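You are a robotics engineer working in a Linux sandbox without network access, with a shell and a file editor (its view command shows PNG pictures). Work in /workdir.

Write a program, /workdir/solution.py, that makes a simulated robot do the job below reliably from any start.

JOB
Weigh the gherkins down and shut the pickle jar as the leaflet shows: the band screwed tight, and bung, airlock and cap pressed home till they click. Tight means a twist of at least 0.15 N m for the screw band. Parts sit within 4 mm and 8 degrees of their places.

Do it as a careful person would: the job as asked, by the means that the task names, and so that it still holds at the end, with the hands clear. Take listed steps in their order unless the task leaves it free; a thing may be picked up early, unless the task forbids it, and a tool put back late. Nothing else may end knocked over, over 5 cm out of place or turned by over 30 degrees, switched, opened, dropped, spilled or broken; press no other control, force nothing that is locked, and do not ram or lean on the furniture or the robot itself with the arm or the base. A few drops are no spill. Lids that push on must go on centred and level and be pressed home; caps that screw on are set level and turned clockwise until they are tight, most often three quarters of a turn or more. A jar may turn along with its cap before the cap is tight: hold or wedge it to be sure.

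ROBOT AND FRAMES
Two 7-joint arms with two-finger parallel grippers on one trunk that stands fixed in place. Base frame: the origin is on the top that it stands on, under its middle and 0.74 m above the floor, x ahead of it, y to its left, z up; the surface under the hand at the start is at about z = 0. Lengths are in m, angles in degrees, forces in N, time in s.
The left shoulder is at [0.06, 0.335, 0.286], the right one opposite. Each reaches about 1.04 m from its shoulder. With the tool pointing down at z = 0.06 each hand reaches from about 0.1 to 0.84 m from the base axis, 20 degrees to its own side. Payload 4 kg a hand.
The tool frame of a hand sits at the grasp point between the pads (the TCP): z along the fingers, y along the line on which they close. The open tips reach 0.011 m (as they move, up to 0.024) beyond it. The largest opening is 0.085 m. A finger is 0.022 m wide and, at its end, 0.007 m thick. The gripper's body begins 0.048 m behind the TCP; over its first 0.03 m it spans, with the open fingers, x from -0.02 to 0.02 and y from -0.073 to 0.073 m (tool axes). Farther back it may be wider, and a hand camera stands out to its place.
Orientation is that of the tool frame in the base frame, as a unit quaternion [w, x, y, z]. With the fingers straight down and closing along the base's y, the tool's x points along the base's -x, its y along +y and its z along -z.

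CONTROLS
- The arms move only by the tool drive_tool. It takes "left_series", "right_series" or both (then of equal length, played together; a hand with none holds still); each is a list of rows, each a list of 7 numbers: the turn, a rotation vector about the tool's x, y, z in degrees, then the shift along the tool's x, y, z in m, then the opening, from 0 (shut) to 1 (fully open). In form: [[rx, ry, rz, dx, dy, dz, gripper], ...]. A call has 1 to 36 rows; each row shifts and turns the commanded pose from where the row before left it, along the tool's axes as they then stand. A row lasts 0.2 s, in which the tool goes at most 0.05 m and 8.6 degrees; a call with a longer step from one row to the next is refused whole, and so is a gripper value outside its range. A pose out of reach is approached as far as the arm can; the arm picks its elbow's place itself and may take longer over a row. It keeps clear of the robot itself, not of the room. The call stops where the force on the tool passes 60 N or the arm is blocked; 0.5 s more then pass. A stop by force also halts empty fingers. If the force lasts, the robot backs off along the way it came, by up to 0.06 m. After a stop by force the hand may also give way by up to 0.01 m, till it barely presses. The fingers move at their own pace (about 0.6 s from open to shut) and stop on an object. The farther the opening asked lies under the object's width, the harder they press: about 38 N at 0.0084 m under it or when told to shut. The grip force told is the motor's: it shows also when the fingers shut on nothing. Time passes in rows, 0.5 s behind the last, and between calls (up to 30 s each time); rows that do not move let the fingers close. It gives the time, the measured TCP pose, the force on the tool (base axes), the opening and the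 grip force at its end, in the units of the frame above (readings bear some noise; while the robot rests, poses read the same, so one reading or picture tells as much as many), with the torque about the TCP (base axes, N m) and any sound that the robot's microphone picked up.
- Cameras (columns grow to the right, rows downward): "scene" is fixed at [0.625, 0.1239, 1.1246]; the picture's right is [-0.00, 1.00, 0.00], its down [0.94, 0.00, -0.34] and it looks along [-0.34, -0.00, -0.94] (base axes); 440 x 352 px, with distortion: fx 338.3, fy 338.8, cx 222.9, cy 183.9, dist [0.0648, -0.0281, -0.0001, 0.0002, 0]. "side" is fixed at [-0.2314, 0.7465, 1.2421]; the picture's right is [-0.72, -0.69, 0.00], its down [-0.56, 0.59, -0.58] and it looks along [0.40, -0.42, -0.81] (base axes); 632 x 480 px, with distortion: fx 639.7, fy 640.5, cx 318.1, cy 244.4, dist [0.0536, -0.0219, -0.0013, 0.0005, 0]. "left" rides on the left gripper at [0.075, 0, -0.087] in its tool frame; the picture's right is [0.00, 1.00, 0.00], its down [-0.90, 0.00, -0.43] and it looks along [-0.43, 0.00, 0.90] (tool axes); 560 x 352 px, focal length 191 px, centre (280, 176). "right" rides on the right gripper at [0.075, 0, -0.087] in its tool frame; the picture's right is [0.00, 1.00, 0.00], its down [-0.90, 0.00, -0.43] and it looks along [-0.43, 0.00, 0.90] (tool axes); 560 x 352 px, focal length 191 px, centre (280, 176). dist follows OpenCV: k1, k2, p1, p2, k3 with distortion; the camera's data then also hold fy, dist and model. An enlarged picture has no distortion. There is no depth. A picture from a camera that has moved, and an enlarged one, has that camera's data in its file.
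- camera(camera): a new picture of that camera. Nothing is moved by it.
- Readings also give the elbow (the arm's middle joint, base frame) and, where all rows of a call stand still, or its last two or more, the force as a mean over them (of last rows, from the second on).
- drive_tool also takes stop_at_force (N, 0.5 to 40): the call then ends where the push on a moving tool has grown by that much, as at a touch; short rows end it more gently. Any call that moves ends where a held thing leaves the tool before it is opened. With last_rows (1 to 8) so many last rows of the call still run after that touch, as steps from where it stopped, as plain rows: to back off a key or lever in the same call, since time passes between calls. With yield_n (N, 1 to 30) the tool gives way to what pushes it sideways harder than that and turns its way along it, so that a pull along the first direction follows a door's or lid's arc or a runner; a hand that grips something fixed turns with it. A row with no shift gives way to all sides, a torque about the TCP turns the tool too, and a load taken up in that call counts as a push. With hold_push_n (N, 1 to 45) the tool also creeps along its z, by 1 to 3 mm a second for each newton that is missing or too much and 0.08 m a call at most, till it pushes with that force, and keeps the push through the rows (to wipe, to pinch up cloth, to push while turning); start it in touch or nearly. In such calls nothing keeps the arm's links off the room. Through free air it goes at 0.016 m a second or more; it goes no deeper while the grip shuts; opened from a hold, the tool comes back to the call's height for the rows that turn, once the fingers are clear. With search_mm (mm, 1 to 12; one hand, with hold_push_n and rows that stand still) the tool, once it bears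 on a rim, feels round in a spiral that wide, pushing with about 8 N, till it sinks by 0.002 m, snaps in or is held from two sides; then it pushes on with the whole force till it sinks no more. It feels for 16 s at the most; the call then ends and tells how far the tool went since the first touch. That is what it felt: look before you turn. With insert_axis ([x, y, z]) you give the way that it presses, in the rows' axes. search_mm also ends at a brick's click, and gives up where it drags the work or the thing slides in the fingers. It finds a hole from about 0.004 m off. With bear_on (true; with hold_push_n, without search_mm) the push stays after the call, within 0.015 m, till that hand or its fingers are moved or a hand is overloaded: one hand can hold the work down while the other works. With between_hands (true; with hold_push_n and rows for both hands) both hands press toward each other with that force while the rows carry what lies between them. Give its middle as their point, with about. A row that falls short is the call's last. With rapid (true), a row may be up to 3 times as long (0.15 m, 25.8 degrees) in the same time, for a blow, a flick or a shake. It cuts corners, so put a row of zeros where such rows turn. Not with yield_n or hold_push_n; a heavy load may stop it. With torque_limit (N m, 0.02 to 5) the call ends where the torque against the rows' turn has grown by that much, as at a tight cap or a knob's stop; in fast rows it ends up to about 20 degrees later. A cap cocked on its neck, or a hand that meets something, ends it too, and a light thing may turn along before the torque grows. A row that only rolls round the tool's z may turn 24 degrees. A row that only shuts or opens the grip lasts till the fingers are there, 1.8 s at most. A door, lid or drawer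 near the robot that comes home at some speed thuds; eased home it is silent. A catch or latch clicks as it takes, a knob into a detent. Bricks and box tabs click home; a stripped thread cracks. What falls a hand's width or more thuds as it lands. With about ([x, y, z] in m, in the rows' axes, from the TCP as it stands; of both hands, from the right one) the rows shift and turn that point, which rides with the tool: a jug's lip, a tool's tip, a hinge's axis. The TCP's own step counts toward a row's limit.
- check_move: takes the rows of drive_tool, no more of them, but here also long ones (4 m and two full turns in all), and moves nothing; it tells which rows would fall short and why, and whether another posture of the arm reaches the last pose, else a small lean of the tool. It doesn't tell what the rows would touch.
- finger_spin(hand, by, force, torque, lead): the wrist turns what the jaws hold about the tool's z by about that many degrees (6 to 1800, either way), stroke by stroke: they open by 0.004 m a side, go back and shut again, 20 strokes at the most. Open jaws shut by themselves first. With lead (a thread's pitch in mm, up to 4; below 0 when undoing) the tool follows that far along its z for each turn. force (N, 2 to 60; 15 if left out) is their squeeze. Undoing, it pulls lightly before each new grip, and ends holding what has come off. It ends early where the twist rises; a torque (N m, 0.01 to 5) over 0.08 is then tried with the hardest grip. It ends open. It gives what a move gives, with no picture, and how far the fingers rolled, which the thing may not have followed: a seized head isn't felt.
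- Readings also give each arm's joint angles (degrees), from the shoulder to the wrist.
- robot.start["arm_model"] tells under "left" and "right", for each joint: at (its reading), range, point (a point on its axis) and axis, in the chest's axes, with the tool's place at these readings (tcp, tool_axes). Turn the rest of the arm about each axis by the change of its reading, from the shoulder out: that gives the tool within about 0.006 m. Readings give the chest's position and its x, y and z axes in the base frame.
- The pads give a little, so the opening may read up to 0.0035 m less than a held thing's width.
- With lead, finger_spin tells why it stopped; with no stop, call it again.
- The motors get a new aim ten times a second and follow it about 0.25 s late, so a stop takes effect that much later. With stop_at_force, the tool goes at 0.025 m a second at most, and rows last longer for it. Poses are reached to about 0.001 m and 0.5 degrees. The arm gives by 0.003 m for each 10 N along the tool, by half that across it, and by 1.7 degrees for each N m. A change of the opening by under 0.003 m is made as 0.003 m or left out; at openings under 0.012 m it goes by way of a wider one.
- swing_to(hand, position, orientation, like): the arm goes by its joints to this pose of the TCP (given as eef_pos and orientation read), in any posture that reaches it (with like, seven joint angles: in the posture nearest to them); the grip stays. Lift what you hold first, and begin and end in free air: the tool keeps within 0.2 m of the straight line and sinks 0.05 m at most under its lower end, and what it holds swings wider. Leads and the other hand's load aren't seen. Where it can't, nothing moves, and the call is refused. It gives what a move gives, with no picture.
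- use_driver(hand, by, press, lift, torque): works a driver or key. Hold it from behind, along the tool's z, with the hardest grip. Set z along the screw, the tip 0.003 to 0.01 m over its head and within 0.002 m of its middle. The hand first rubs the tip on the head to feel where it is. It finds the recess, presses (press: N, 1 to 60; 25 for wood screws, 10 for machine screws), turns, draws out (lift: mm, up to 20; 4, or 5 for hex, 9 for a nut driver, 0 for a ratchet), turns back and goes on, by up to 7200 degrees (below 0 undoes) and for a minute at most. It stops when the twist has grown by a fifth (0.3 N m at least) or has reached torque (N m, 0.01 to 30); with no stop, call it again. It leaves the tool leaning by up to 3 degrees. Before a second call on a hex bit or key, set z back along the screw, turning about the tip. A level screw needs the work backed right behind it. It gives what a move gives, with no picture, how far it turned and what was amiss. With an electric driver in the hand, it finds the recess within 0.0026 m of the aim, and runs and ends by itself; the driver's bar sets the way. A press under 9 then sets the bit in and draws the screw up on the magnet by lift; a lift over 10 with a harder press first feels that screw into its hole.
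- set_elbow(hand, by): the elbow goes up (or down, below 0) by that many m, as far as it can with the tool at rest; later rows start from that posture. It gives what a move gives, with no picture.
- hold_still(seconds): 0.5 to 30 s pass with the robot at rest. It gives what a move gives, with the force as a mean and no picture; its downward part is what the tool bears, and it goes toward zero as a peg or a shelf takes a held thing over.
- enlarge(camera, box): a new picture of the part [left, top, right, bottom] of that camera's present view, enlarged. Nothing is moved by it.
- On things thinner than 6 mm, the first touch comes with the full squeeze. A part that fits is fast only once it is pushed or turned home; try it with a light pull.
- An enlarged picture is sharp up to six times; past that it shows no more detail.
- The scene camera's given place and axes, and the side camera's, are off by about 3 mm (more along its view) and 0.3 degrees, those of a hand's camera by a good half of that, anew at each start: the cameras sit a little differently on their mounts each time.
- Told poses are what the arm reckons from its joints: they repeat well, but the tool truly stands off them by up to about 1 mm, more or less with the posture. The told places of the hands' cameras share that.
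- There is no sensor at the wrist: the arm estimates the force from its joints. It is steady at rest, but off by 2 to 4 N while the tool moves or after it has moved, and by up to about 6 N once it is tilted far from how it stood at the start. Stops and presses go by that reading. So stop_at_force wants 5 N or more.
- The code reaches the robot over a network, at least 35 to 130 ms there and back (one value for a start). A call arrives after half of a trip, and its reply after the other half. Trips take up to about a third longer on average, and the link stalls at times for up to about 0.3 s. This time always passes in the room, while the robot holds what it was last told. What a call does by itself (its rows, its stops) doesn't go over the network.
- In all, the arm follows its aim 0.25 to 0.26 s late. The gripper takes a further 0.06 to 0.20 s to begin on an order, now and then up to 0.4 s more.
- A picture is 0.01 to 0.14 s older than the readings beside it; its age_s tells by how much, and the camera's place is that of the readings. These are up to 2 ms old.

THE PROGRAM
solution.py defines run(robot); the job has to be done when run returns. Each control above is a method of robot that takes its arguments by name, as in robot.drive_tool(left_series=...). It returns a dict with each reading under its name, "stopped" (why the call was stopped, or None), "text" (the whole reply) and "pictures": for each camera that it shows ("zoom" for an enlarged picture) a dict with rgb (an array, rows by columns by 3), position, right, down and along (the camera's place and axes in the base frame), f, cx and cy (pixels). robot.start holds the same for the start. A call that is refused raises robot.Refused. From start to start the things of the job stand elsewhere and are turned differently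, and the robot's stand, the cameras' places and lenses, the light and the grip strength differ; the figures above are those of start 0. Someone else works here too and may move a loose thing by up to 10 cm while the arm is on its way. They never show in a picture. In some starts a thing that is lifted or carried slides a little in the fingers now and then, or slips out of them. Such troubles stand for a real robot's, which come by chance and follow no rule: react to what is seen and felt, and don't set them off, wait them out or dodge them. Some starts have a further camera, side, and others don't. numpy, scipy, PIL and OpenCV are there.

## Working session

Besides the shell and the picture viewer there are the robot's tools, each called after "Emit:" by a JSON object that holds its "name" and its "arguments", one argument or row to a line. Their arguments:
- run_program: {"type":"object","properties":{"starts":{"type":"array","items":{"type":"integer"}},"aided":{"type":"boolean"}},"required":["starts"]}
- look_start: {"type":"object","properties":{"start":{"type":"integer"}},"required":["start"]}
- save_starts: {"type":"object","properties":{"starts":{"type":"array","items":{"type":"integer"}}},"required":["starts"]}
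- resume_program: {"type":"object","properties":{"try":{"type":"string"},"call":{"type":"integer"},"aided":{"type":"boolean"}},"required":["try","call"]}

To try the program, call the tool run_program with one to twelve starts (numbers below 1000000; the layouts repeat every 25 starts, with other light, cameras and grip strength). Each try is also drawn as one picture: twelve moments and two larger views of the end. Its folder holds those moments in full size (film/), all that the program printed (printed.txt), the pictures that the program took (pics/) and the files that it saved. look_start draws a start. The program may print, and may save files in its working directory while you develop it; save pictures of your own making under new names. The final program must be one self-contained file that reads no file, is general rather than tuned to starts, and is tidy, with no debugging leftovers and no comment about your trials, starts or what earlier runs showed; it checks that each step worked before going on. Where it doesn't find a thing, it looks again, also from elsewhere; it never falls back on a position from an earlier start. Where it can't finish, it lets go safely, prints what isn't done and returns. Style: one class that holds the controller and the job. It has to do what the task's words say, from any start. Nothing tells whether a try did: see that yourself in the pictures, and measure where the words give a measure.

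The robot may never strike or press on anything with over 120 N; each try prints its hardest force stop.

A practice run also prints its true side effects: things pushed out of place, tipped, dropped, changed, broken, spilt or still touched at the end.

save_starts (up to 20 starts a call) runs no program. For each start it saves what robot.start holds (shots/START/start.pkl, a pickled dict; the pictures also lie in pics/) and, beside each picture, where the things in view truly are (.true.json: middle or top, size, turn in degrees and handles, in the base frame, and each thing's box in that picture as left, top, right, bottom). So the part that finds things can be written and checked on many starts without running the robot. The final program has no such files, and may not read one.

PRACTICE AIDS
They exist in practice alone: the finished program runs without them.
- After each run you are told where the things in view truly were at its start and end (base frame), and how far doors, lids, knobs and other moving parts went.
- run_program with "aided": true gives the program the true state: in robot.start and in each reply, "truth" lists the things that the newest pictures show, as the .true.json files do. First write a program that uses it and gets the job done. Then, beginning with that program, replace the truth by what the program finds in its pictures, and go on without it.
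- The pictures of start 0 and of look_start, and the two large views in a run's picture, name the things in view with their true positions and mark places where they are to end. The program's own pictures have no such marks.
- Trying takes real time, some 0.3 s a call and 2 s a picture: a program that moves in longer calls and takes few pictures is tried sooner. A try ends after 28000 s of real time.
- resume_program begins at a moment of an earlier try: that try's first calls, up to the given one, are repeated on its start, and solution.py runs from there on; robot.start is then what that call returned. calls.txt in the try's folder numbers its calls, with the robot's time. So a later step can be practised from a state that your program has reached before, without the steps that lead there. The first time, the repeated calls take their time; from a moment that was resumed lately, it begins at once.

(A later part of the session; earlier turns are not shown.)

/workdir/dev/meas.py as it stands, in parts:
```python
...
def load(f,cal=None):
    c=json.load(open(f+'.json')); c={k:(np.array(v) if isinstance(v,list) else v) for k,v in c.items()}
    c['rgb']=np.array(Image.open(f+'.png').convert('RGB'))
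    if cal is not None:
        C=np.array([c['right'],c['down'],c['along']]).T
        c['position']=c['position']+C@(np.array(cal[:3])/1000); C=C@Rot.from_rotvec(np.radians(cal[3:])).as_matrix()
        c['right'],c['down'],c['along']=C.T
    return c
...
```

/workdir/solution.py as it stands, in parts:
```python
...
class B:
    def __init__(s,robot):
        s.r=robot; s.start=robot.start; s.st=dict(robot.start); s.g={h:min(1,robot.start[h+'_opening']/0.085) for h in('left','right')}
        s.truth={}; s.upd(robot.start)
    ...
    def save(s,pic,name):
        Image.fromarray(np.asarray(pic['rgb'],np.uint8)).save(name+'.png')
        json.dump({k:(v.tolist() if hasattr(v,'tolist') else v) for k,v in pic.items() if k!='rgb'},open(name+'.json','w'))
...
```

View /workdir/tmp/m1.png

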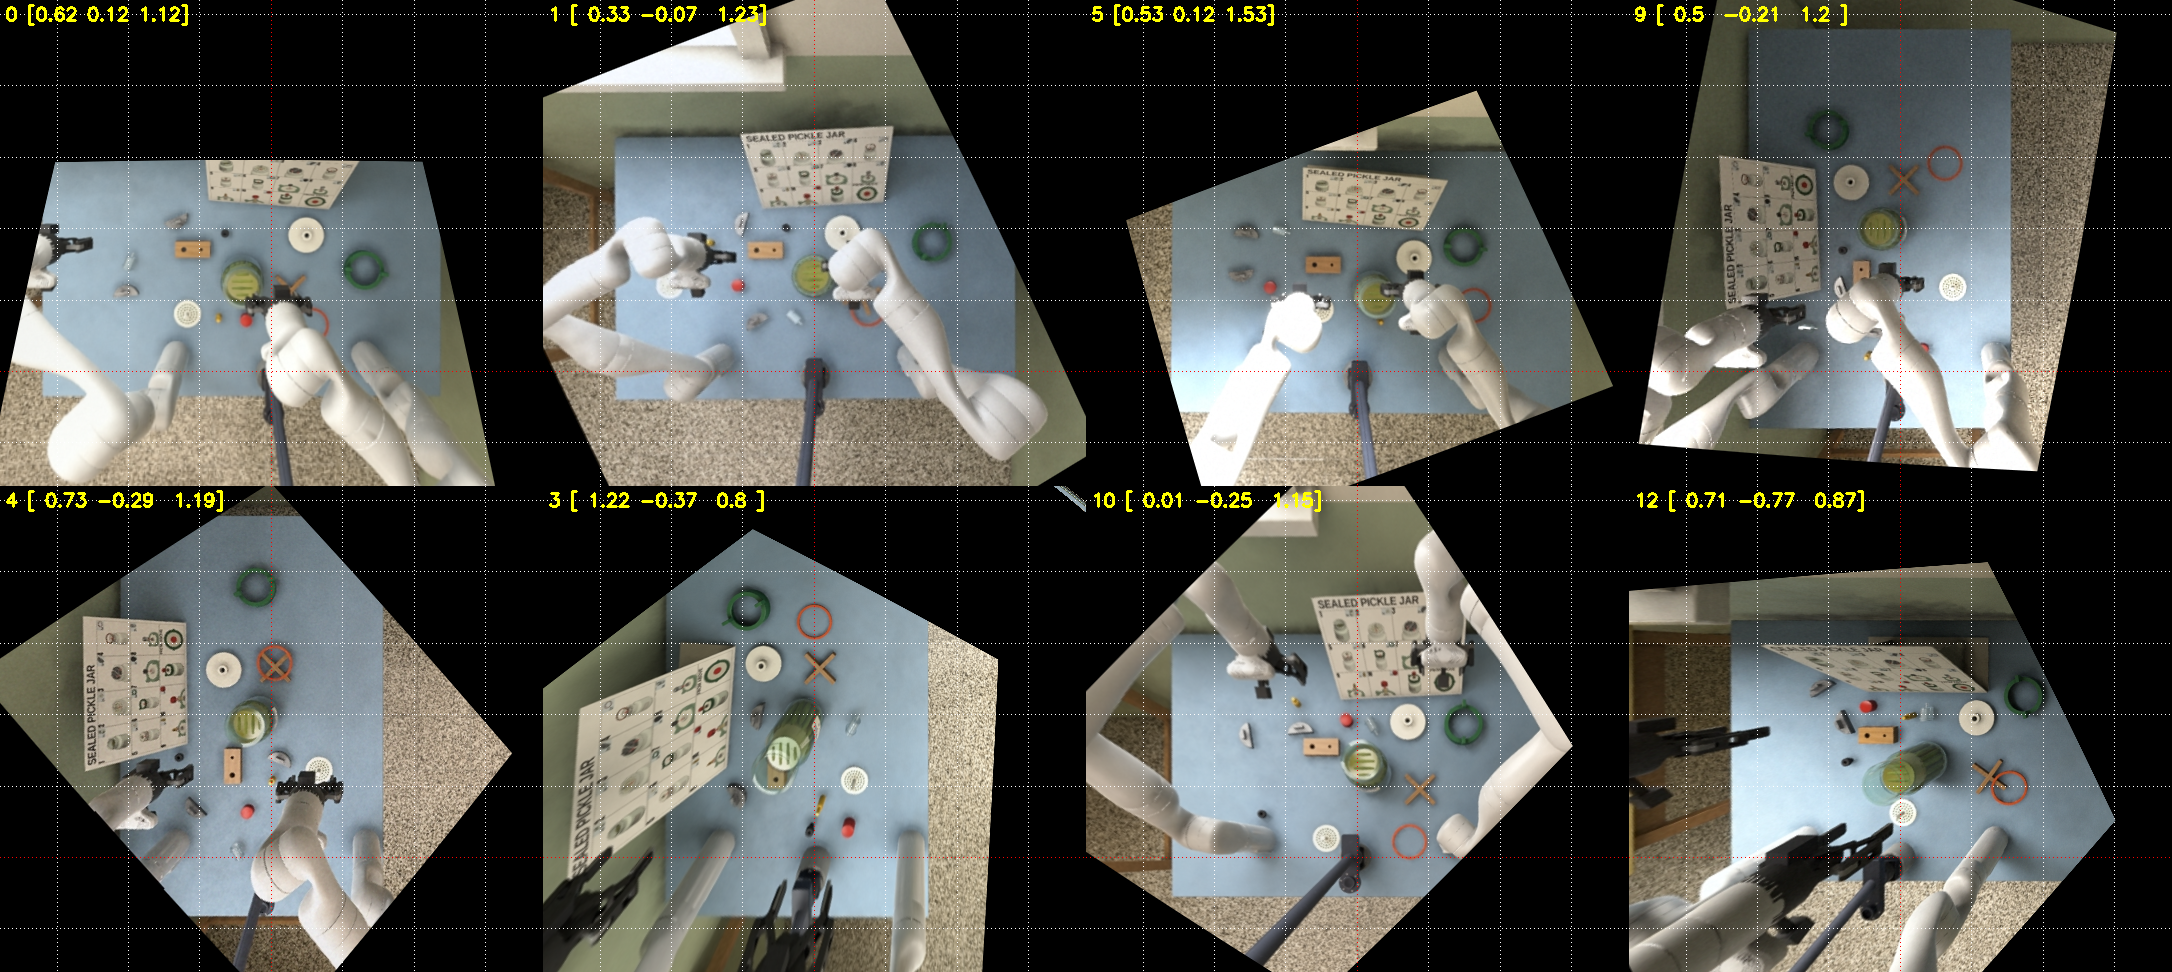

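```bash
mkdir -p /workdir/src; cd /workdir; cat > src/a_geom.py <<'E'
"""Weighs the gherkins down and shuts the pickle jar, as its leaflet shows.

Lengths are in metres unless a name or a note says millimetres, angles are in
degrees, and poses are 4 x 4 matrices in the robot's base frame.
"""
import cv2
import numpy as np
from scipy.spatial.transform import Rotation

MM = 0.001
HANDS = ("left", "right")
OTHER = {"left": "right", "right": "left"}


# ---------------------------------------------------------------- geometry

def rot(axis, degrees):
    """Turn about axis 0, 1 or 2; an array of angles gives an array of poses."""
    angle = np.radians(np.asarray(degrees, float))
    pose = np.broadcast_to(np.eye(4), angle.shape + (4, 4)).copy()
    i, j = (axis + 1) % 3, (axis + 2) % 3
    pose[..., i, i] = pose[..., j, j] = np.cos(angle)
    pose[..., j, i] = np.sin(angle)
    pose[..., i, j] = -np.sin(angle)
    return pose


def shift(x=0.0, y=0.0, z=0.0):
    pose = np.eye(4)
    pose[:3, 3] = x, y, z
    return pose


def screw(step):
    """Pose from a shift and a rotation vector in degrees."""
    pose = shift(*step[:3])
    pose[:3, :3] = cv2.Rodrigues(np.radians(np.asarray(step[3:], float)))[0]
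    return pose


def between(a, b):
    """Shift and rotation vector that lead from pose a to pose b, in a's axes."""
    step = np.linalg.inv(a) @ b
    turn = Rotation.from_matrix(step[:3, :3]).as_rotvec(degrees=True)
    return np.r_[step[:3, 3], turn]


def line(a, b, pace=0.04, turn=7.0):
    """Evenly spaced poses on the straight way from a to b, without a."""
    step = between(a, b)
    count = int(max(np.linalg.norm(step[:3]) / pace, np.linalg.norm(step[3:]) / turn)) + 1
    return [a @ screw(step * (i + 1) / count) for i in range(count)]


def apply(pose, points):
    return np.asarray(points) @ pose[:3, :3].T + pose[:3, 3]


def wrap(degrees, period=360.0):
    return (degrees + period / 2) % period - period / 2


def heading(vector):
    return np.degrees(np.arctan2(vector[1], vector[0]))


def lean(pose):
    """Angle between a pose's z axis and straight up."""
    return np.degrees(np.arccos(np.clip(pose[2, 2], -1, 1)))


def apart(a, b):
    """Distance between two poses, seen from above."""
    return float(np.hypot(*(a[:2, 3] - b[:2, 3])))


# ---------------------------------------------------------------- the robot

SHOULDER = {"left": np.array([0.06, 0.335, 0.286]), "right": np.array([0.06, -0.335, 0.286])}
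JOINT_SIGNS = {"left": np.array([-1, 1, 1, 1, 1, 1, 1]), "right": np.array([1, 1, -1, 1, -1, 1, -1])}
UPPER_ARM, FOREARM, HAND_LENGTH = 0.4208, 0.3143, 0.3095
JOINT_LOW = np.array([-150, -60, -90, 20, -140, 12, -168])
JOINT_HIGH = np.array([150, 110, 90, 142, 140, 113, 168])
FULL_OPENING = 0.085
TOOL_DOWN = rot(1, 180)
CAMERA_MOUNT = shift(0.075, 0, -0.0877) @ rot(1, -25.5) @ rot(2, 90)
HAND_FOCAL, HAND_WIDTH, HAND_HEIGHT = 191.2, 560, 352


def arm_frames(hand, joints):
    """Elbow, wrist and tool poses for joint angles that all count about +z or +y."""
    q = np.moveaxis(np.asarray(joints, float), -1, 0)
    elbow = shift(*SHOULDER[hand]) @ rot(2, q[0]) @ rot(1, q[1]) @ rot(2, q[2]) @ shift(z=UPPER_ARM)
    wrist = elbow @ rot(1, q[3]) @ rot(2, q[4]) @ shift(z=FOREARM)
    return elbow, wrist, wrist @ rot(1, q[5]) @ rot(2, q[6] + 180) @ shift(z=HAND_LENGTH)


def arm_joints(hand, tool):
    """Joint angles that put the tool at these poses with the elbow straight up."""
    tool = np.asarray(tool)
    x, y, z = np.moveaxis(tool[..., :3, 3] - HAND_LENGTH * tool[..., :3, 2] - SHOULDER[hand], -1, 0)
    cosine = (x * x + y * y + z * z - UPPER_ARM ** 2 - FOREARM ** 2) / (2 * UPPER_ARM * FOREARM)
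    bend = np.arccos(np.clip(cosine, -1, 1))
    rise = np.arctan2(np.hypot(x, y), z) - np.arctan2(FOREARM * np.sin(bend), UPPER_ARM + FOREARM * np.cos(bend))
    swing = np.arctan2(y, x)
    rest = rot(1, -np.degrees(rise + bend)) @ rot(2, -np.degrees(swing)) @ tool
    return np.degrees(np.stack([
        swing, rise, 0 * rise, bend, np.arctan2(rest[..., 1, 2], rest[..., 0, 2]),
        np.arccos(np.clip(rest[..., 2, 2], -1, 1)), np.arctan2(-rest[..., 2, 1], rest[..., 2, 0])], -1))


def joint_room(joints):
    """Degrees left to the nearest limit; below zero the pose is out of reach."""
    return np.minimum(joints - JOINT_LOW, JOINT_HIGH - joints).min(-1)


def tip_reach(opening):
    """How far the finger tips stand out beyond the TCP at this opening."""
    return 0.011 + np.sqrt(0.05715 ** 2 - (opening / 2 - 0.0049) ** 2) - 0.0437


def hand_balls(opening):
    """Balls (x, y, z, radius) that cover the hand, in the tool frame; the pads come first."""
    tip, half = tip_reach(opening), opening / 2
    balls = [(x, side * (half + 0.0035), tip - back, 0.0055)
             for side in (-1, 1) for x in (-0.006, 0.006) for back in (0.0055, 0.016, 0.027)]
    for side in (-1, 1):
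        balls += [(0, side * (half + 0.006), tip - 0.044, 0.016),
                  (0, side * (half * 0.8 + 0.02), tip - 0.066, 0.022),
                  (0, side * (half * 0.2 + 0.044), -0.07, 0.023),
                  (0.05, side * 0.025, -0.165, 0.034)]
    balls += [(0.075, 0, -0.1, 0.032)]
    balls += [(0, 0, -back, 0.048) for back in (0.1, 0.14, 0.18, 0.22, 0.26, 0.31)]
    return np.array(balls)


PAD_BALLS = 12


def arm_balls(hand, joints, carried):
    """Balls that cover the arm in each posture: those given in the tool frame, then the links."""
    elbow, wrist, tool = arm_frames(hand, np.atleast_2d(joints))
    elbow, wrist = elbow[:, None, :3, 3], wrist[:, None, :3, 3]
    along = np.linspace(0.2, 1, 5)[:, None]
    centres = np.concatenate([carried[:, :3] @ tool[:, :3, :3].transpose(0, 2, 1) + tool[:, None, :3, 3],
                              wrist + along * (elbow - wrist),
                              SHOULDER[hand] + along * (elbow - SHOULDER[hand])], 1)
    return centres, np.r_[carried[:, 3], np.full(10, 0.058)]
E
python3 - <<'E'
exec(open('/workdir/src/a_geom.py').read())
import pickle
np.set_printoptions(precision=3,suppress=True,linewidth=150)
for s in(0,1,2):
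  d=pickle.load(open(f'/workdir/shots/{s}/start.pkl','rb'))
  for h in HANDS:
    q=np.array(d[h+'_joint angles'])*JOINT_SIGNS[h]
    T=arm_frames(h,q)[2];q2=arm_joints(h,T)
    print(T[:3,3]-d[h+'_eef_pos'],T[:3,0],q,q2,np.abs(arm_frames(h,q2)[2]-T).max())
print(CAMERA_MOUNT,[tip_reach(w) for w in(0,.01,.03,.05,.085)])
E
```

```text
[-0.009  0.003  0.005] [-1.     0.001 -0.   ] [  -2.    29.7   47.7   75.2  -21.6   84.2 -136. ] [  25.821   24.028    0.      75.2      0.022   80.745 -154.131] 1.9114484300919443e-16
[ 0.001 -0.006  0.001] [-1.     0.    -0.002] [  49.2   22.4   -1.5   69.6    0.5   87.9 -132.2] [  48.269   22.395    0.      69.6     -0.073   87.898 -131.725] 2.3700659490533127e-16
[ 0.     0.016 -0.008] [-1. -0. -0.] [-131.4  -43.5   70.4  103.4   40.5   93.2  115.2] [-11.575   4.483   0.    103.4    -0.037  72.097 168.419] 3.426078865054194e-16
[ 0.006 -0.004 -0.   ] [-1.     0.001 -0.001] [  15.7    9.4   24.4   87.6   -3.9   83.8 -139.7] [  35.877    8.706    0.      87.6     -0.006   83.652 -144.051] 1.1102230246251565e-16
[ 0.004  0.004 -0.   ] [-1.     0.001 -0.001] [-21.4  11.3 -20.3  88.2   4.1  81.3 138.1] [-37.675  10.739   0.     88.2     0.162  81.143 142.365] 1.1227997698259884e-15
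[ 0.016 -0.005 -0.004] [-1.    -0.002 -0.001] [ -44.    20.9   84.9   84.6  -20.9   93.2 -140.8] [  15.083    6.696    0.      84.6     -0.035   88.656 -165.027] 2.220446049250313e-16
[[ 0.    -0.903 -0.431  0.075]
 [ 1.     0.     0.     0.   ]
 [ 0.    -0.431  0.903 -0.088]
 [ 0.     0.     0.     1.   ]] [np.float64(0.024239551280283197), np.float64(0.024449912510869157), np.float64(0.023550444442688626), np.float64(0.020798714937837526), np.float64(0.010339081077550896)]
```

```bash
cd /workdir; cat > src/b_parts.py <<'E'


# ---------------------------------------------------------------- the things
# A shape is a list of skins, each an array of rings of points, given in
# millimetres. Every part has its origin under its middle, as it stands when it
# is fitted; a weight has it on the axis of the jar.

def lathe(*profile, sides=48):
    angle = np.arange(sides) * 2 * np.pi / sides
    return MM * np.array([np.c_[r * np.cos(angle), r * np.sin(angle), np.full(sides, z)] for r, z in profile])


def prism(outline, bottom, top):
    outline = np.array(outline, float)
    middle = outline * 0 + outline.mean(0)
    return MM * np.array([np.c_[ring, np.full(len(ring), z)]
                          for ring, z in ((middle, bottom), (outline, bottom), (outline, top), (middle, top))])


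def block(x0, x1, half, bottom, top):
    return prism([(x1, -half), (x1, half), (x0, half), (x0, -half)], bottom, top)


def segment(radius, cut):
    angle = np.linspace(-1, 1, 21) * np.arccos(cut / radius)
    return radius * np.c_[np.cos(angle), np.sin(angle)]


SHAPES = {
    "grid": [lathe((0, 0), (47, 0), (47, 3), (6, 3), (6, 36), (0, 36))],
    "weight": [prism(segment(45, 8), 0, 14), block(19, 29, 16, 14, 32)],
    "seal": [lathe((53, 0), (61, 0), (61, 4.5), (53, 4.5), (53, 0))],
    "lid": [lathe((0, 0), (46, 0), (46, 10), (61, 10), (61, 14), (16, 14), (16, 25), (8, 25), (8, 5), (0, 5))],
    "band": [lathe((62, 0), (66, 0), (66, 24), (52, 24), (52, 21), (62, 21), (62, 0)),
             block(50, 74, 6, 24, 46), block(-74, -50, 6, 24, 46)],
    "bung": [lathe((0, 0), (6.5, 0), (8, 5), (8, 12), (14, 12), (14, 22), (4.5, 22), (4.5, 5), (0, 5))],
    "cup": [lathe((0, 0), (4.5, 0), (4.5, 14), (18, 14), (18, 50), (20.5, 50), (20.5, 52), (18, 52), (18, 62), (0, 62))],
    "float": [lathe((0, 0), (10.5, 0), (10.5, 30), (6, 30), (6, 44), (0, 44))],
    "cap": [lathe((0, 0), (21, 0), (21, 23), (0, 23))],
    "cross": [block(-70, 70, 6, 0, 12), block(-6, 6, 70, 0, 12)],
    "rack": [block(-60, 60, 28, 0, 20)],
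}


def cloud(shape, spacing=0.009):
    """Points spread over the surface of a shape."""
    points = []
    for skin in shape:
        for axis in (0, 1):
            ahead = np.roll(skin, -1, axis) if axis else np.concatenate([skin[1:], skin[-1:]])
            count = int(np.linalg.norm(ahead - skin, axis=2).max() / spacing) + 1
            skin = np.concatenate([skin + (ahead - skin) * i / count for i in range(count)], 0)
        points.append(skin.reshape(-1, 3))
    points = np.concatenate(points)
    return points[np.unique(np.round(points / spacing), axis=0, return_index=True)[1]]


CLOUDS = {kind: cloud(shape) for kind, shape in SHAPES.items()}
E
cat > dev/proto.py <<'E'
from scipy.spatial import cKDTree
from PIL import Image
import json, pickle
np.set_printoptions(precision=4,suppress=True,linewidth=170)
PARK={'left':np.array([25,-15,0,95,0,100,90.]),'right':np.array([-25,-15,0,95,0,100,-90.])}
def kind(n): return n.split()[0]
class Job:
    def __init__(s,robot):
        s.robot=robot; s.now=dict(robot.start); s.opening={h:s.now[h+'_opening'] if s.now[h+'_gripper_force']<5 else 0 for h in HANDS}
        s.things={}; s.held=None; s.top=0.175; s.n=0
    def call(s,name,**a):
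        r=getattr(s.robot,name)(**a); s.now.update(r)
        extra=[l for l in r['text'].split('\n') if not l.startswith(('left','right','chest','t:','taken')) and 'of its own' not in l]
        if extra: print('   >',name,extra)
        return r
    def tool(s,h):
        T=shift(*s.now[h+'_eef_pos']); T[:3,:3]=Rotation.from_quat(np.roll(s.now[h+'_orientation'],-1)).as_matrix(); return T
    def joints(s,h): return np.array(s.now[h+'_joint angles'])*JOINT_SIGNS[h]
    def drive(s,h,poses,opening=None,**opt):
        if opening is not None: s.opening[h]=opening
        g=float(np.clip(s.opening[h]/FULL_OPENING,0,1))
        poses=[s.tool(h)]+list(poses)
        rows=[[*map(float,np.roll(between(a,b),3)),g] for a,b in zip(poses,poses[1:])]
        for i in range(0,len(rows),36):
            r=s.call('drive_tool',**{h+'_series':rows[i:i+36]},**opt)
            if r['stopped']: break
        e=s.tool(h)[:3,3]-poses[-1][:3,3]
        print(f"  {s.now['t']:.0f}s {h} at",s.tool(h)[:3,3],'err',np.round(e*1000,1),np.round(np.linalg.norm(between(s.tool(h),poses[-1])[3:]),1),'F',s.now[h+'_wrist_force'],'M',s.now[h+'_wrist_torque'],'w',s.now[h+'_opening'],s.now[h+'_gripper_force'],np.round(s.joints(h)),r['stopped'] or '')
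        return r
    def move(s,h,T,pace=0.04,**k): return s.drive(h,line(s.tool(h),T,pace),**k)
    def grip(s,h,w): return s.drive(h,[s.tool(h)],opening=w)
    def clearance(s,h,Q,opening,skip=(),load=None,jar=True):
        balls=hand_balls(opening)
        if load is not None: balls=np.vstack([balls,np.c_[load,np.full(len(load),0.004)]])
        C,r=arm_balls(h,Q,balls); x,y,z=np.moveaxis(C,-1,0); nb=len(balls)
        def cyl(cx,cy,R,top):
            a,b=np.hypot(x-cx,y-cy)-R,z-top
            return np.hypot(np.maximum(a,0),np.maximum(b,0))+np.minimum(np.maximum(a,b),0)
        d=z.copy(); d[:,:PAD_BALLS]+=0.01; d[:,len(hand_balls(0)):nb]+=0.01
        if jar:
            j=s.jar[:2,3]; d=np.minimum(d,np.minimum(cyl(*j,0.072,min(s.top,0.21)),cyl(*j,0.022,s.top)))
        d=np.minimum(d,cyl(0,0,0.055,0.11)); d=np.minimum(d,cyl(np.minimum(0,0.025-0.25*z),0,0.035,2))
        d=np.minimum(d,cyl(*SHOULDER[OTHER[h]][:2],0.07,0.35)); d[:,:nb]=np.minimum(d,cyl(*SHOULDER[h][:2],0.052,0.34))[:,:nb]
        u,v,_=np.moveaxis(apply(np.linalg.inv(s.leaflet),C),-1,0)
        d=np.minimum(d,0.13-v)
        d=np.minimum(d,np.max([np.abs(u)-0.215,z-0.268,(-0.1-v)*0.89+z*0.45],0))
        P=[apply(T,CLOUDS[kind(n)]) for n,T in s.things.items() if n not in skip]
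        if P: d=np.minimum(d,cKDTree(np.vstack(P)).query(C,distance_upper_bound=0.1)[0]-0.002)
        O,ro=arm_balls(OTHER[h],s.joints(OTHER[h]),hand_balls(FULL_OPENING))
        d=np.minimum(d,(np.linalg.norm(C[:,:,None]-O[0][PAD_BALLS:],axis=3)-ro[PAD_BALLS:]).min(2)-0.03)
        return (d-r).min(1)
    def raised(s,h,T,H):
        T=shift(z=max(0,H-T[2,3]))@T
        w=T[:3,3]-HAND_LENGTH*T[:3,2]-SHOULDER[h]; far=np.sqrt(max(0.715**2-w[2]**2,0.01)); r=np.hypot(*w[:2])
        return shift(*(w[:2]*(far/r-1)))@T if r>far and H>0 else T
    def route(s,h,a,b,skip=(),load=None):
        best=None
        for H in(0,0.1,0.15,0.2,0.25,0.3,0.35,0.4):
            a1,b1=s.raised(h,a,H),s.raised(h,b,H); qa,qb=arm_joints(h,a1),arm_joints(h,b1)
            n=int(np.abs(qb-qa).max()/2)+2
            mid=arm_frames(h,np.linspace(qa,qb,n))[2]
            up,dn=line(a,a1,0.012),line(b1,b,0.012)
            path=np.array([a]+up+list(mid)+dn); Q=arm_joints(h,path)
            c=s.clearance(h,Q,s.opening[h],skip,load)
            P=path[:,:3,3]; need=np.minimum(0.02,np.minimum(c[0]-0.002+0.15*np.linalg.norm(P-P[0],axis=1),c[-1]-0.002+0.15*np.linalg.norm(P-P[-1],axis=1)))
            rm=joint_room(Q); bad=max((need-c).max(),(min(rm[0],rm[-1],0)-rm.min()-2)*0.01)
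            if best is None or bad<best[0]-0.002: best=(bad,H,path)
            if bad<=0: break
        print('  route',h,best[:2])
        return best[2]
    def travel(s,h,T,pace=0.04):
        load=apply(s.held[2],CLOUDS[kind(s.held[1])]) if s.held and s.held[0]==h else None
        path=s.route(h,s.tool(h),T,load=load); out=[path[0]]
        for p,n in zip(path[1:],path[2:]):
            e=between(out[-1],n)
            if np.linalg.norm(e[:3])>pace or np.linalg.norm(e[3:])>8: out+=line(out[-1],p,0.048,8.4)
        out+=line(out[-1],path[-1],0.048,8.4)
        return s.drive(h,out[1:])
    def swing(s,h,q):
        T=arm_frames(h,q)[2]
        s.call('swing_to',hand=h,position=T[:3,3].tolist(),orientation=np.roll(Rotation.from_matrix(T[:3,:3]).as_quat(),1).tolist(),like=(q*JOINT_SIGNS[h]).tolist())
        print('  swing',h,q,s.joints(h),s.now['t'])
    def park(s,h):
        q=PARK[h].copy(); q[6]=np.clip(s.joints(h)[6],-150,150); s.travel(h,arm_frames(h,q)[2])
    def truth(s):
        r=s.call('camera',camera='scene'); T=list(r['truth'])
        if 'side' in s.robot.start.get('pictures',{'side':1}):
            T+=s.call('camera',camera='side')['truth']
        return {(t['name'],tuple(t['centre'])):t for t in T}.values()
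    def show(s,*names):
        for t in s.truth():
            if any(n in t['name'] for n in names): print('  TRUE',t['name'],t['centre'],t['yaw'],t['tilt'],t['foot_top_z'])
    def set_truth(s,T):
        M={'pressing grid':'grid','rubber seal':'seal','jar lid':'lid','screw band':'band','rubber bung':'bung','airlock cup':'cup','airlock float':'float','airlock cap':'cap','seal holder':'cross','airlock holder':'rack'}
        k=0; s.things={}
        for t in T:
            P=shift(*t['centre'][:2],max(0,t['foot_top_z'][0]))@rot(2,t['yaw'])
            if t['name']=='pickle jar': s.jar=P
            elif t['name']=='leaflet': s.leaflet=P
            elif t['centre'][2]>0.1: pass
            elif t['name']=='marble weight': k+=1; s.things['weight %d'%k]=P@shift(x=-0.0265)
            elif t['name']=='airlock cup': s.things['cup']=shift(*t['centre'][:2],0.0185)@rot(2,157.5)@rot(1,84)@shift(z=-0.031)
            else: s.things[M[t['name']]]=P
    def zoom(s,h,P,half,name=None):
        C=s.tool(h)@CAMERA_MOUNT; p=apply(np.linalg.inv(C),P); c=p[:2]/p[2]*HAND_FOCAL+[280,176]
        hh=min(176,max(29.4,HAND_FOCAL*half/p[2])); hw=hh*560/352; c=np.clip(c,[hw,hh],[560-hw,352-hh])
        pic=s.call('enlarge',camera=h,box=[int(c[0]-hw),int(c[1]-hh),int(c[0]+hw),int(c[1]+hh)])['pictures']['zoom']
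        if name:
            Image.fromarray(pic['rgb']).save(name+'.png'); json.dump({**{k:(v.tolist() if hasattr(v,'tolist') else v) for k,v in pic.items() if k!='rgb'},'tool':{a:s.tool(a).tolist() for a in HANDS},'w':{a:s.now[a+'_opening'] for a in HANDS}},open(name+'.json','w'))
        return pic
    def grasps(s,k):
        """(grasp pose in the part's frame, width, cost)"""
        out=[]
        def add(base,w,cost=0,tilts=range(-40,41,5)):
            for t in tilts:
                out.append((base@rot(1,t)@TOOL_DOWN@shift(z=-tip_reach(w)+0.011*abs(np.tan(np.radians(t)))*0.5),w,cost+abs(t)*0.3))
        if k in('grid','lid','bung','float','cap'):
            w,z={'grid':(0.012,0.016),'lid':(0.032,0.016),'bung':(0.028,0.0135),'float':(0.012,0.033),'cap':(0.042,0.008)}[k]
            for a in range(0,360,15): add(shift(z=z)@rot(2,a),w)
        if k=='weight':
            for a in(90,270): add(shift(0.024,0,0.018)@rot(2,a),0.01)
        if k=='band':
            for a in(0,180):
                for b in(0,180): add(rot(2,a)@shift(0.062,0,0.028)@rot(2,b),0.012)
        if k=='seal':
            for a in range(0,360,15):
                for b in(90,270): add(rot(2,a)@shift(0.057,0,0.0007)@rot(2,b),0.008)
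        if k=='cup':
            for b in range(35,75,5):
                for f in(0,180):
                    out.append((shift(z=0.034)@rot(1,-b)@TOOL_DOWN@rot(2,f)@shift(z=0.009-tip_reach(0.036)),0.036,abs(b-45)*0.1))
        return out
    def plan(s,n,hands=HANDS):
        G=s.grasps(kind(n)); best=[]
        for h in hands:
            T=np.array([s.things[n]@g for g,_,_ in G]); w=G[0][1]+0.02
            Q=arm_joints(h,T); Q2=arm_joints(h,T@shift(z=-0.07)); rm=np.minimum(joint_room(Q),joint_room(Q2))
            for i in np.flatnonzero(rm>0):
                best.append((G[i][2]+max(0,15-rm[i])*0.5+abs(Q[i,6])*0.01+max(0,60-Q[i,3])*0.05,h,i,Q[i],Q2[i],w))
        best.sort(key=lambda b:b[0])
        for c,h,i,q,q2,w in best:
            cl=s.clearance(h,np.linspace(q,q2,4),w,skip=(n,)).min()
            if cl>0.003: print('plan',n,h,round(c,1),np.round(q),'tilt',round(180-lean(s.things[n]@G[i][0])),cl); return h,G[i][0],G[i][1]
    def pick(s,n,hands=HANDS):
        h,G,w=s.plan(n,hands); T=s.things[n]@G
        s.opening[h]=FULL_OPENING
        s.travel(h,T@shift(z=-0.07)); s.zoom(h,s.things[n][:3,3]+[0,0,0.01],0.075 if kind(n) in('seal','lid','band','grid','weight') else 0.04,n.replace(' ','')+'_a')
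        s.grip(h,w+0.02); s.move(h,T,stop_at_force=8); s.grip(h,0)
        hold=np.linalg.inv(s.tool(h))@s.things.pop(n); s.held=(h,n,hold)
        s.move(h,shift(z=0.04)@s.tool(h),0.02)
        return h,hold
    def slot(s,h,targets,hold):
        T=np.array([t@np.linalg.inv(hold) for t in targets]); Q=arm_joints(h,T)
        c=np.maximum(0,25-joint_room(Q))+np.abs(Q[:,6]-s.joints(h)[6])*0.01+1000*np.maximum(0,0.01-s.clearance(h,Q,0.03,jar=False))
        return T[c.argmin()]
    def watch(s,h,z,d=0.22,az=None):
        best=None
        for a in (range(0,360,15) if az is None else [az]):
            T=shift(*s.jar[:2,3],z)@rot(2,a)@rot(1,90)@rot(2,90)@shift(z=-d)@np.linalg.inv(CAMERA_MOUNT)
            q=arm_joints(h,T); c=min(joint_room(q),25)+min(0.08,s.clearance(h,q,0.085)[0])*500
            if best is None or c>best[0]: best=(c,T,a)
        print('watch',best[0],best[2]); s.opening[h]=0.085; s.travel(h,best[1])
    def snap(s,h,z,half,name): s.zoom(h,[*s.jar[:2,3],z],half,name)
E
cat > dev/p1.py <<'E'
def run(robot):
    j=Job(robot); j.set_truth(robot.start['truth'])
    for h in HANDS: j.swing(h,PARK[h])
    ring=lambda z:[j.jar@shift(z=z)@rot(2,a) for a in range(0,360,15)]
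    def step(n,targets,hover,hands,depth=0.004,half=0.07,open_by=0.012):
        h,hold=j.pick(n,hands); o=OTHER[h]; nm=n.replace(' ','')
        T=j.slot(h,targets,hold); j.travel(h,shift(z=hover)@T)
        zc=(j.tool(h)@hold)[2,3]+0.015
        j.watch(o,zc,0.25); j.snap(o,zc,0.045,nm+'_s1'); j.zoom(h,(j.tool(h)@hold)[:3,3],half,nm+'_h'); j.show(kind(n))
        j.move(h,shift(z=0.006)@T,0.01,stop_at_force=6)
        j.move(h,shift(z=-depth)@T,0.002,stop_at_force=6); j.snap(o,0.175,0.045,nm+'_s2'); j.show(kind(n))
        j.grip(h,j.now[h+'_opening']+open_by); j.held=None
        j.move(h,shift(z=hover+0.01)@j.tool(h),0.02); j.zoom(h,j.jar[:3,3]+[0,0,0.16],0.07,nm+'_e'); j.snap(o,0.175,0.045,nm+'_s3');j.show(kind(n))
        j.park(o); j.park(h)
    step('grid',ring(0.126),0.065,HANDS)
    step('weight 1',[j.jar@shift(z=0.129)],0.062,['left'],open_by=0.007)
    step('weight 2',[j.jar@shift(z=0.129)@rot(2,180)],0.062,['left'],open_by=0.007)
    step('seal',ring(0.172),0.025,HANDS)
    step('lid',ring(0.1665),0.03,HANDS)
E
cat src/a_geom.py src/b_parts.py dev/proto.py dev/p1.py > solution.py; python3 -c "
exec(open('solution.py').read()); print({k:len(v) for k,v in CLOUDS.items()})"
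```

```text
{'grid': 129, 'weight': 138, 'seal': 160, 'lid': 398, 'band': 344, 'bung': 35, 'cup': 120, 'float': 44, 'cap': 82, 'cross': 186, 'rack': 250}
```

Emit:
{"name": "run_program", "arguments": {
  "starts": [0],
  "aided": true
}}

```text
start 0: the program ran to its end; ended at 207 s after 129 calls; force stops 0; side effects: none; picture: runs/009_start0/film.png
truly, at the start (base frame, m): pressing grid middle [0.203, 0.29, 0.018], turned 108.0 degrees; marble weight middle [0.522, 0.323, 0.016], turned -157.0 degrees; marble weight middle [0.287, 0.504, 0.016], turned 6.0 degrees; rubber seal middle [0.162, -0.144, 0.002], turned 178.0 degrees; jar lid middle [0.479, -0.124, 0.013], turned 178.0 degrees; airlock float middle [0.194, 0.18, 0.022], turned 2.0 degrees; screw band middle [0.359, -0.322, 0.023], turned -98.0 degrees; rubber bung middle [0.485, 0.158, 0.011], turned -22.0 degrees; airlock cup middle [0.392, 0.485, 0.018], turned -101.0 degrees; airlock cap middle [0.184, 0.085, 0.012], turned -88.0 degrees; pickle jar middle [0.34, 0.1, 0.088], turned -90.0 degrees; seal holder middle [0.285, -0.07, 0.006], turned -45.0 degrees; leaflet middle [0.68, -0.001, 0.133], turned -94.0 degrees; airlock holder middle [0.43, 0.27, 0.01], turned -90.0 degrees
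truly, at the end (base frame, m): pressing grid middle [0.34, 0.098, 0.144], turned 74.0 degrees; marble weight middle [0.34, 0.07, 0.146], turned -91.0 degrees; marble weight middle [0.34, 0.129, 0.146], turned 89.0 degrees; rubber seal middle [0.339, 0.099, 0.174], turned -151.0 degrees; jar lid middle [0.339, 0.1, 0.18], turned 165.0 degrees; airlock float middle [0.194, 0.18, 0.022], turned 2.0 degrees; screw band middle [0.359, -0.322, 0.023], turned -98.0 degrees; rubber bung middle [0.485, 0.158, 0.011], turned -22.0 degrees; airlock cup middle [0.392, 0.485, 0.018], turned -101.0 degrees; airlock cap middle [0.184, 0.085, 0.012], turned -88.0 degrees
4 0.1 [-63.  55.  37.  63. -31.  71.  18.] 
  183s left at [ 0.4781 -0.1247  0.0386] err [-0.9 -0.7 -0.8] 0.3 F [-0.4, 0.9, 1.2] M [0.01, -0.02, 0.02] w 0.0524 0.0 [-63.  60.  35.  66. -34.  63.  20.] 
  184s left at [ 0.4781 -0.1246  0.0387] err [0.  0.1 0.1] 0.2 F [-0.4, 0.6, 1.4] M [-0.02, -0.11, -0.14] w 0.0337 37.8 [-63.  60.  35.  66. -34.  63.  20.] 
  185s left at [ 0.4786 -0.124   0.0799] err [0.5 0.6 1.2] 0.0 F [-0.7, 0.0, 0.2] M [-0.05, -0.26, -0.11] w 0.0337 37.6 [-63.  57.  36.  65. -32.  67.  19.] 
  route left (np.float64(-0.002), 0.25)
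  189s left at [0.3389 0.1002 0.2341] err [-0.1  0.6 -1.1] 0.1 F [0.3, -0.1, 1.0] M [0.13, -0.17, 0.01] w 0.0337 38.1 [-74.  14.  42. 108. -10.  62.  32.] 
watch 53.52126425446234 120
  route right (np.float64(-0.034964920036358454), 0)
  192s right at [ 0.4105 -0.0203  0.2392] err [ 1.2 -0.3 -1.1] 0.3 F [-0.5, -1.7, 0.2] M [0.15, 0.06, 0.0] w 0.0851 0.2 [11. 41. -6. 95. 59. 88. 38.] 
  TRUE jar lid [0.34, 0.101, 0.208] 165.0 0 [0.195, 0.22]
  195s left at [0.3395 0.0994 0.2113] err [ 0.5 -0.2  0.1] 0.2 F [-0.5, 1.0, 0.0] M [-0.08, -0.21, 0.17] w 0.0337 37.6 [-72.  16.  41. 111. -12.  58.  34.] 
   > drive_tool ["stopped in row 5 (left hand): the force on the tool changed by as much as was asked; the commanded pose now lies on the row's line, as far along as the tool got"]
  196s left at [0.3389 0.0992 0.2064] err [-0.1 -0.4  5.2] 0.2 F [0.2, 1.0, 0.9] M [-0.21, -0.15, -0.06] w 0.0337 38.1 [-72.  16.  41. 111. -12.  57.  35.] stopped in row 5 (left hand): the force on the tool changed by as much as was asked; the commanded pose now lies on the row's line, as far along as the tool got
  TRUE jar lid [0.339, 0.1, 0.18] 165.0 0 [0.168, 0.193]
  198s left at [0.3389 0.0992 0.2064] err [0. 0. 0.] 0.0 F [-0.1, 1.2, 0.4] M [-0.2, -0.15, -0.09] w 0.0455 0.0 [-72.  16.  41. 111. -12.  57.  35.] 
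  199s left at [0.3385 0.0994 0.2464] err [-0.4  0.2  0. ] 0.1 F [1.0, 0.1, -1.0] M [-0.02, -0.07, -0.17] w 0.0455 0.1 [-73.  12.  41. 107.  -9.  64.  31.] 
  TRUE jar lid [0.339, 0.1, 0.18] 165.0 0 [0.168, 0.193]
  route right (np.float64(-0.044335140386362396), 0)
  204s right at [ 0.2427 -0.4202  0.4383] err [ 0.9 -0.4  0.8] 0.2 F [-0.4, -1.1, 0.3] M [0.12, -0.03, 0.08] w 0.0851 0.1 [ -3. -16. -15.  95.  -4. 100.  45.] 
  route left (np.float64(-0.029589596618902505), 0)
  207s left at [0.2422 0.4213 0.4372] err [ 0.4  1.5 -0.3] 0.3 F [0.6, 1.2, -0.3] M [-0.07, -0.06, 0.0] w 0.0455 0.1 [-47. -26.  38.  96.  16. 104.  -1.]
```

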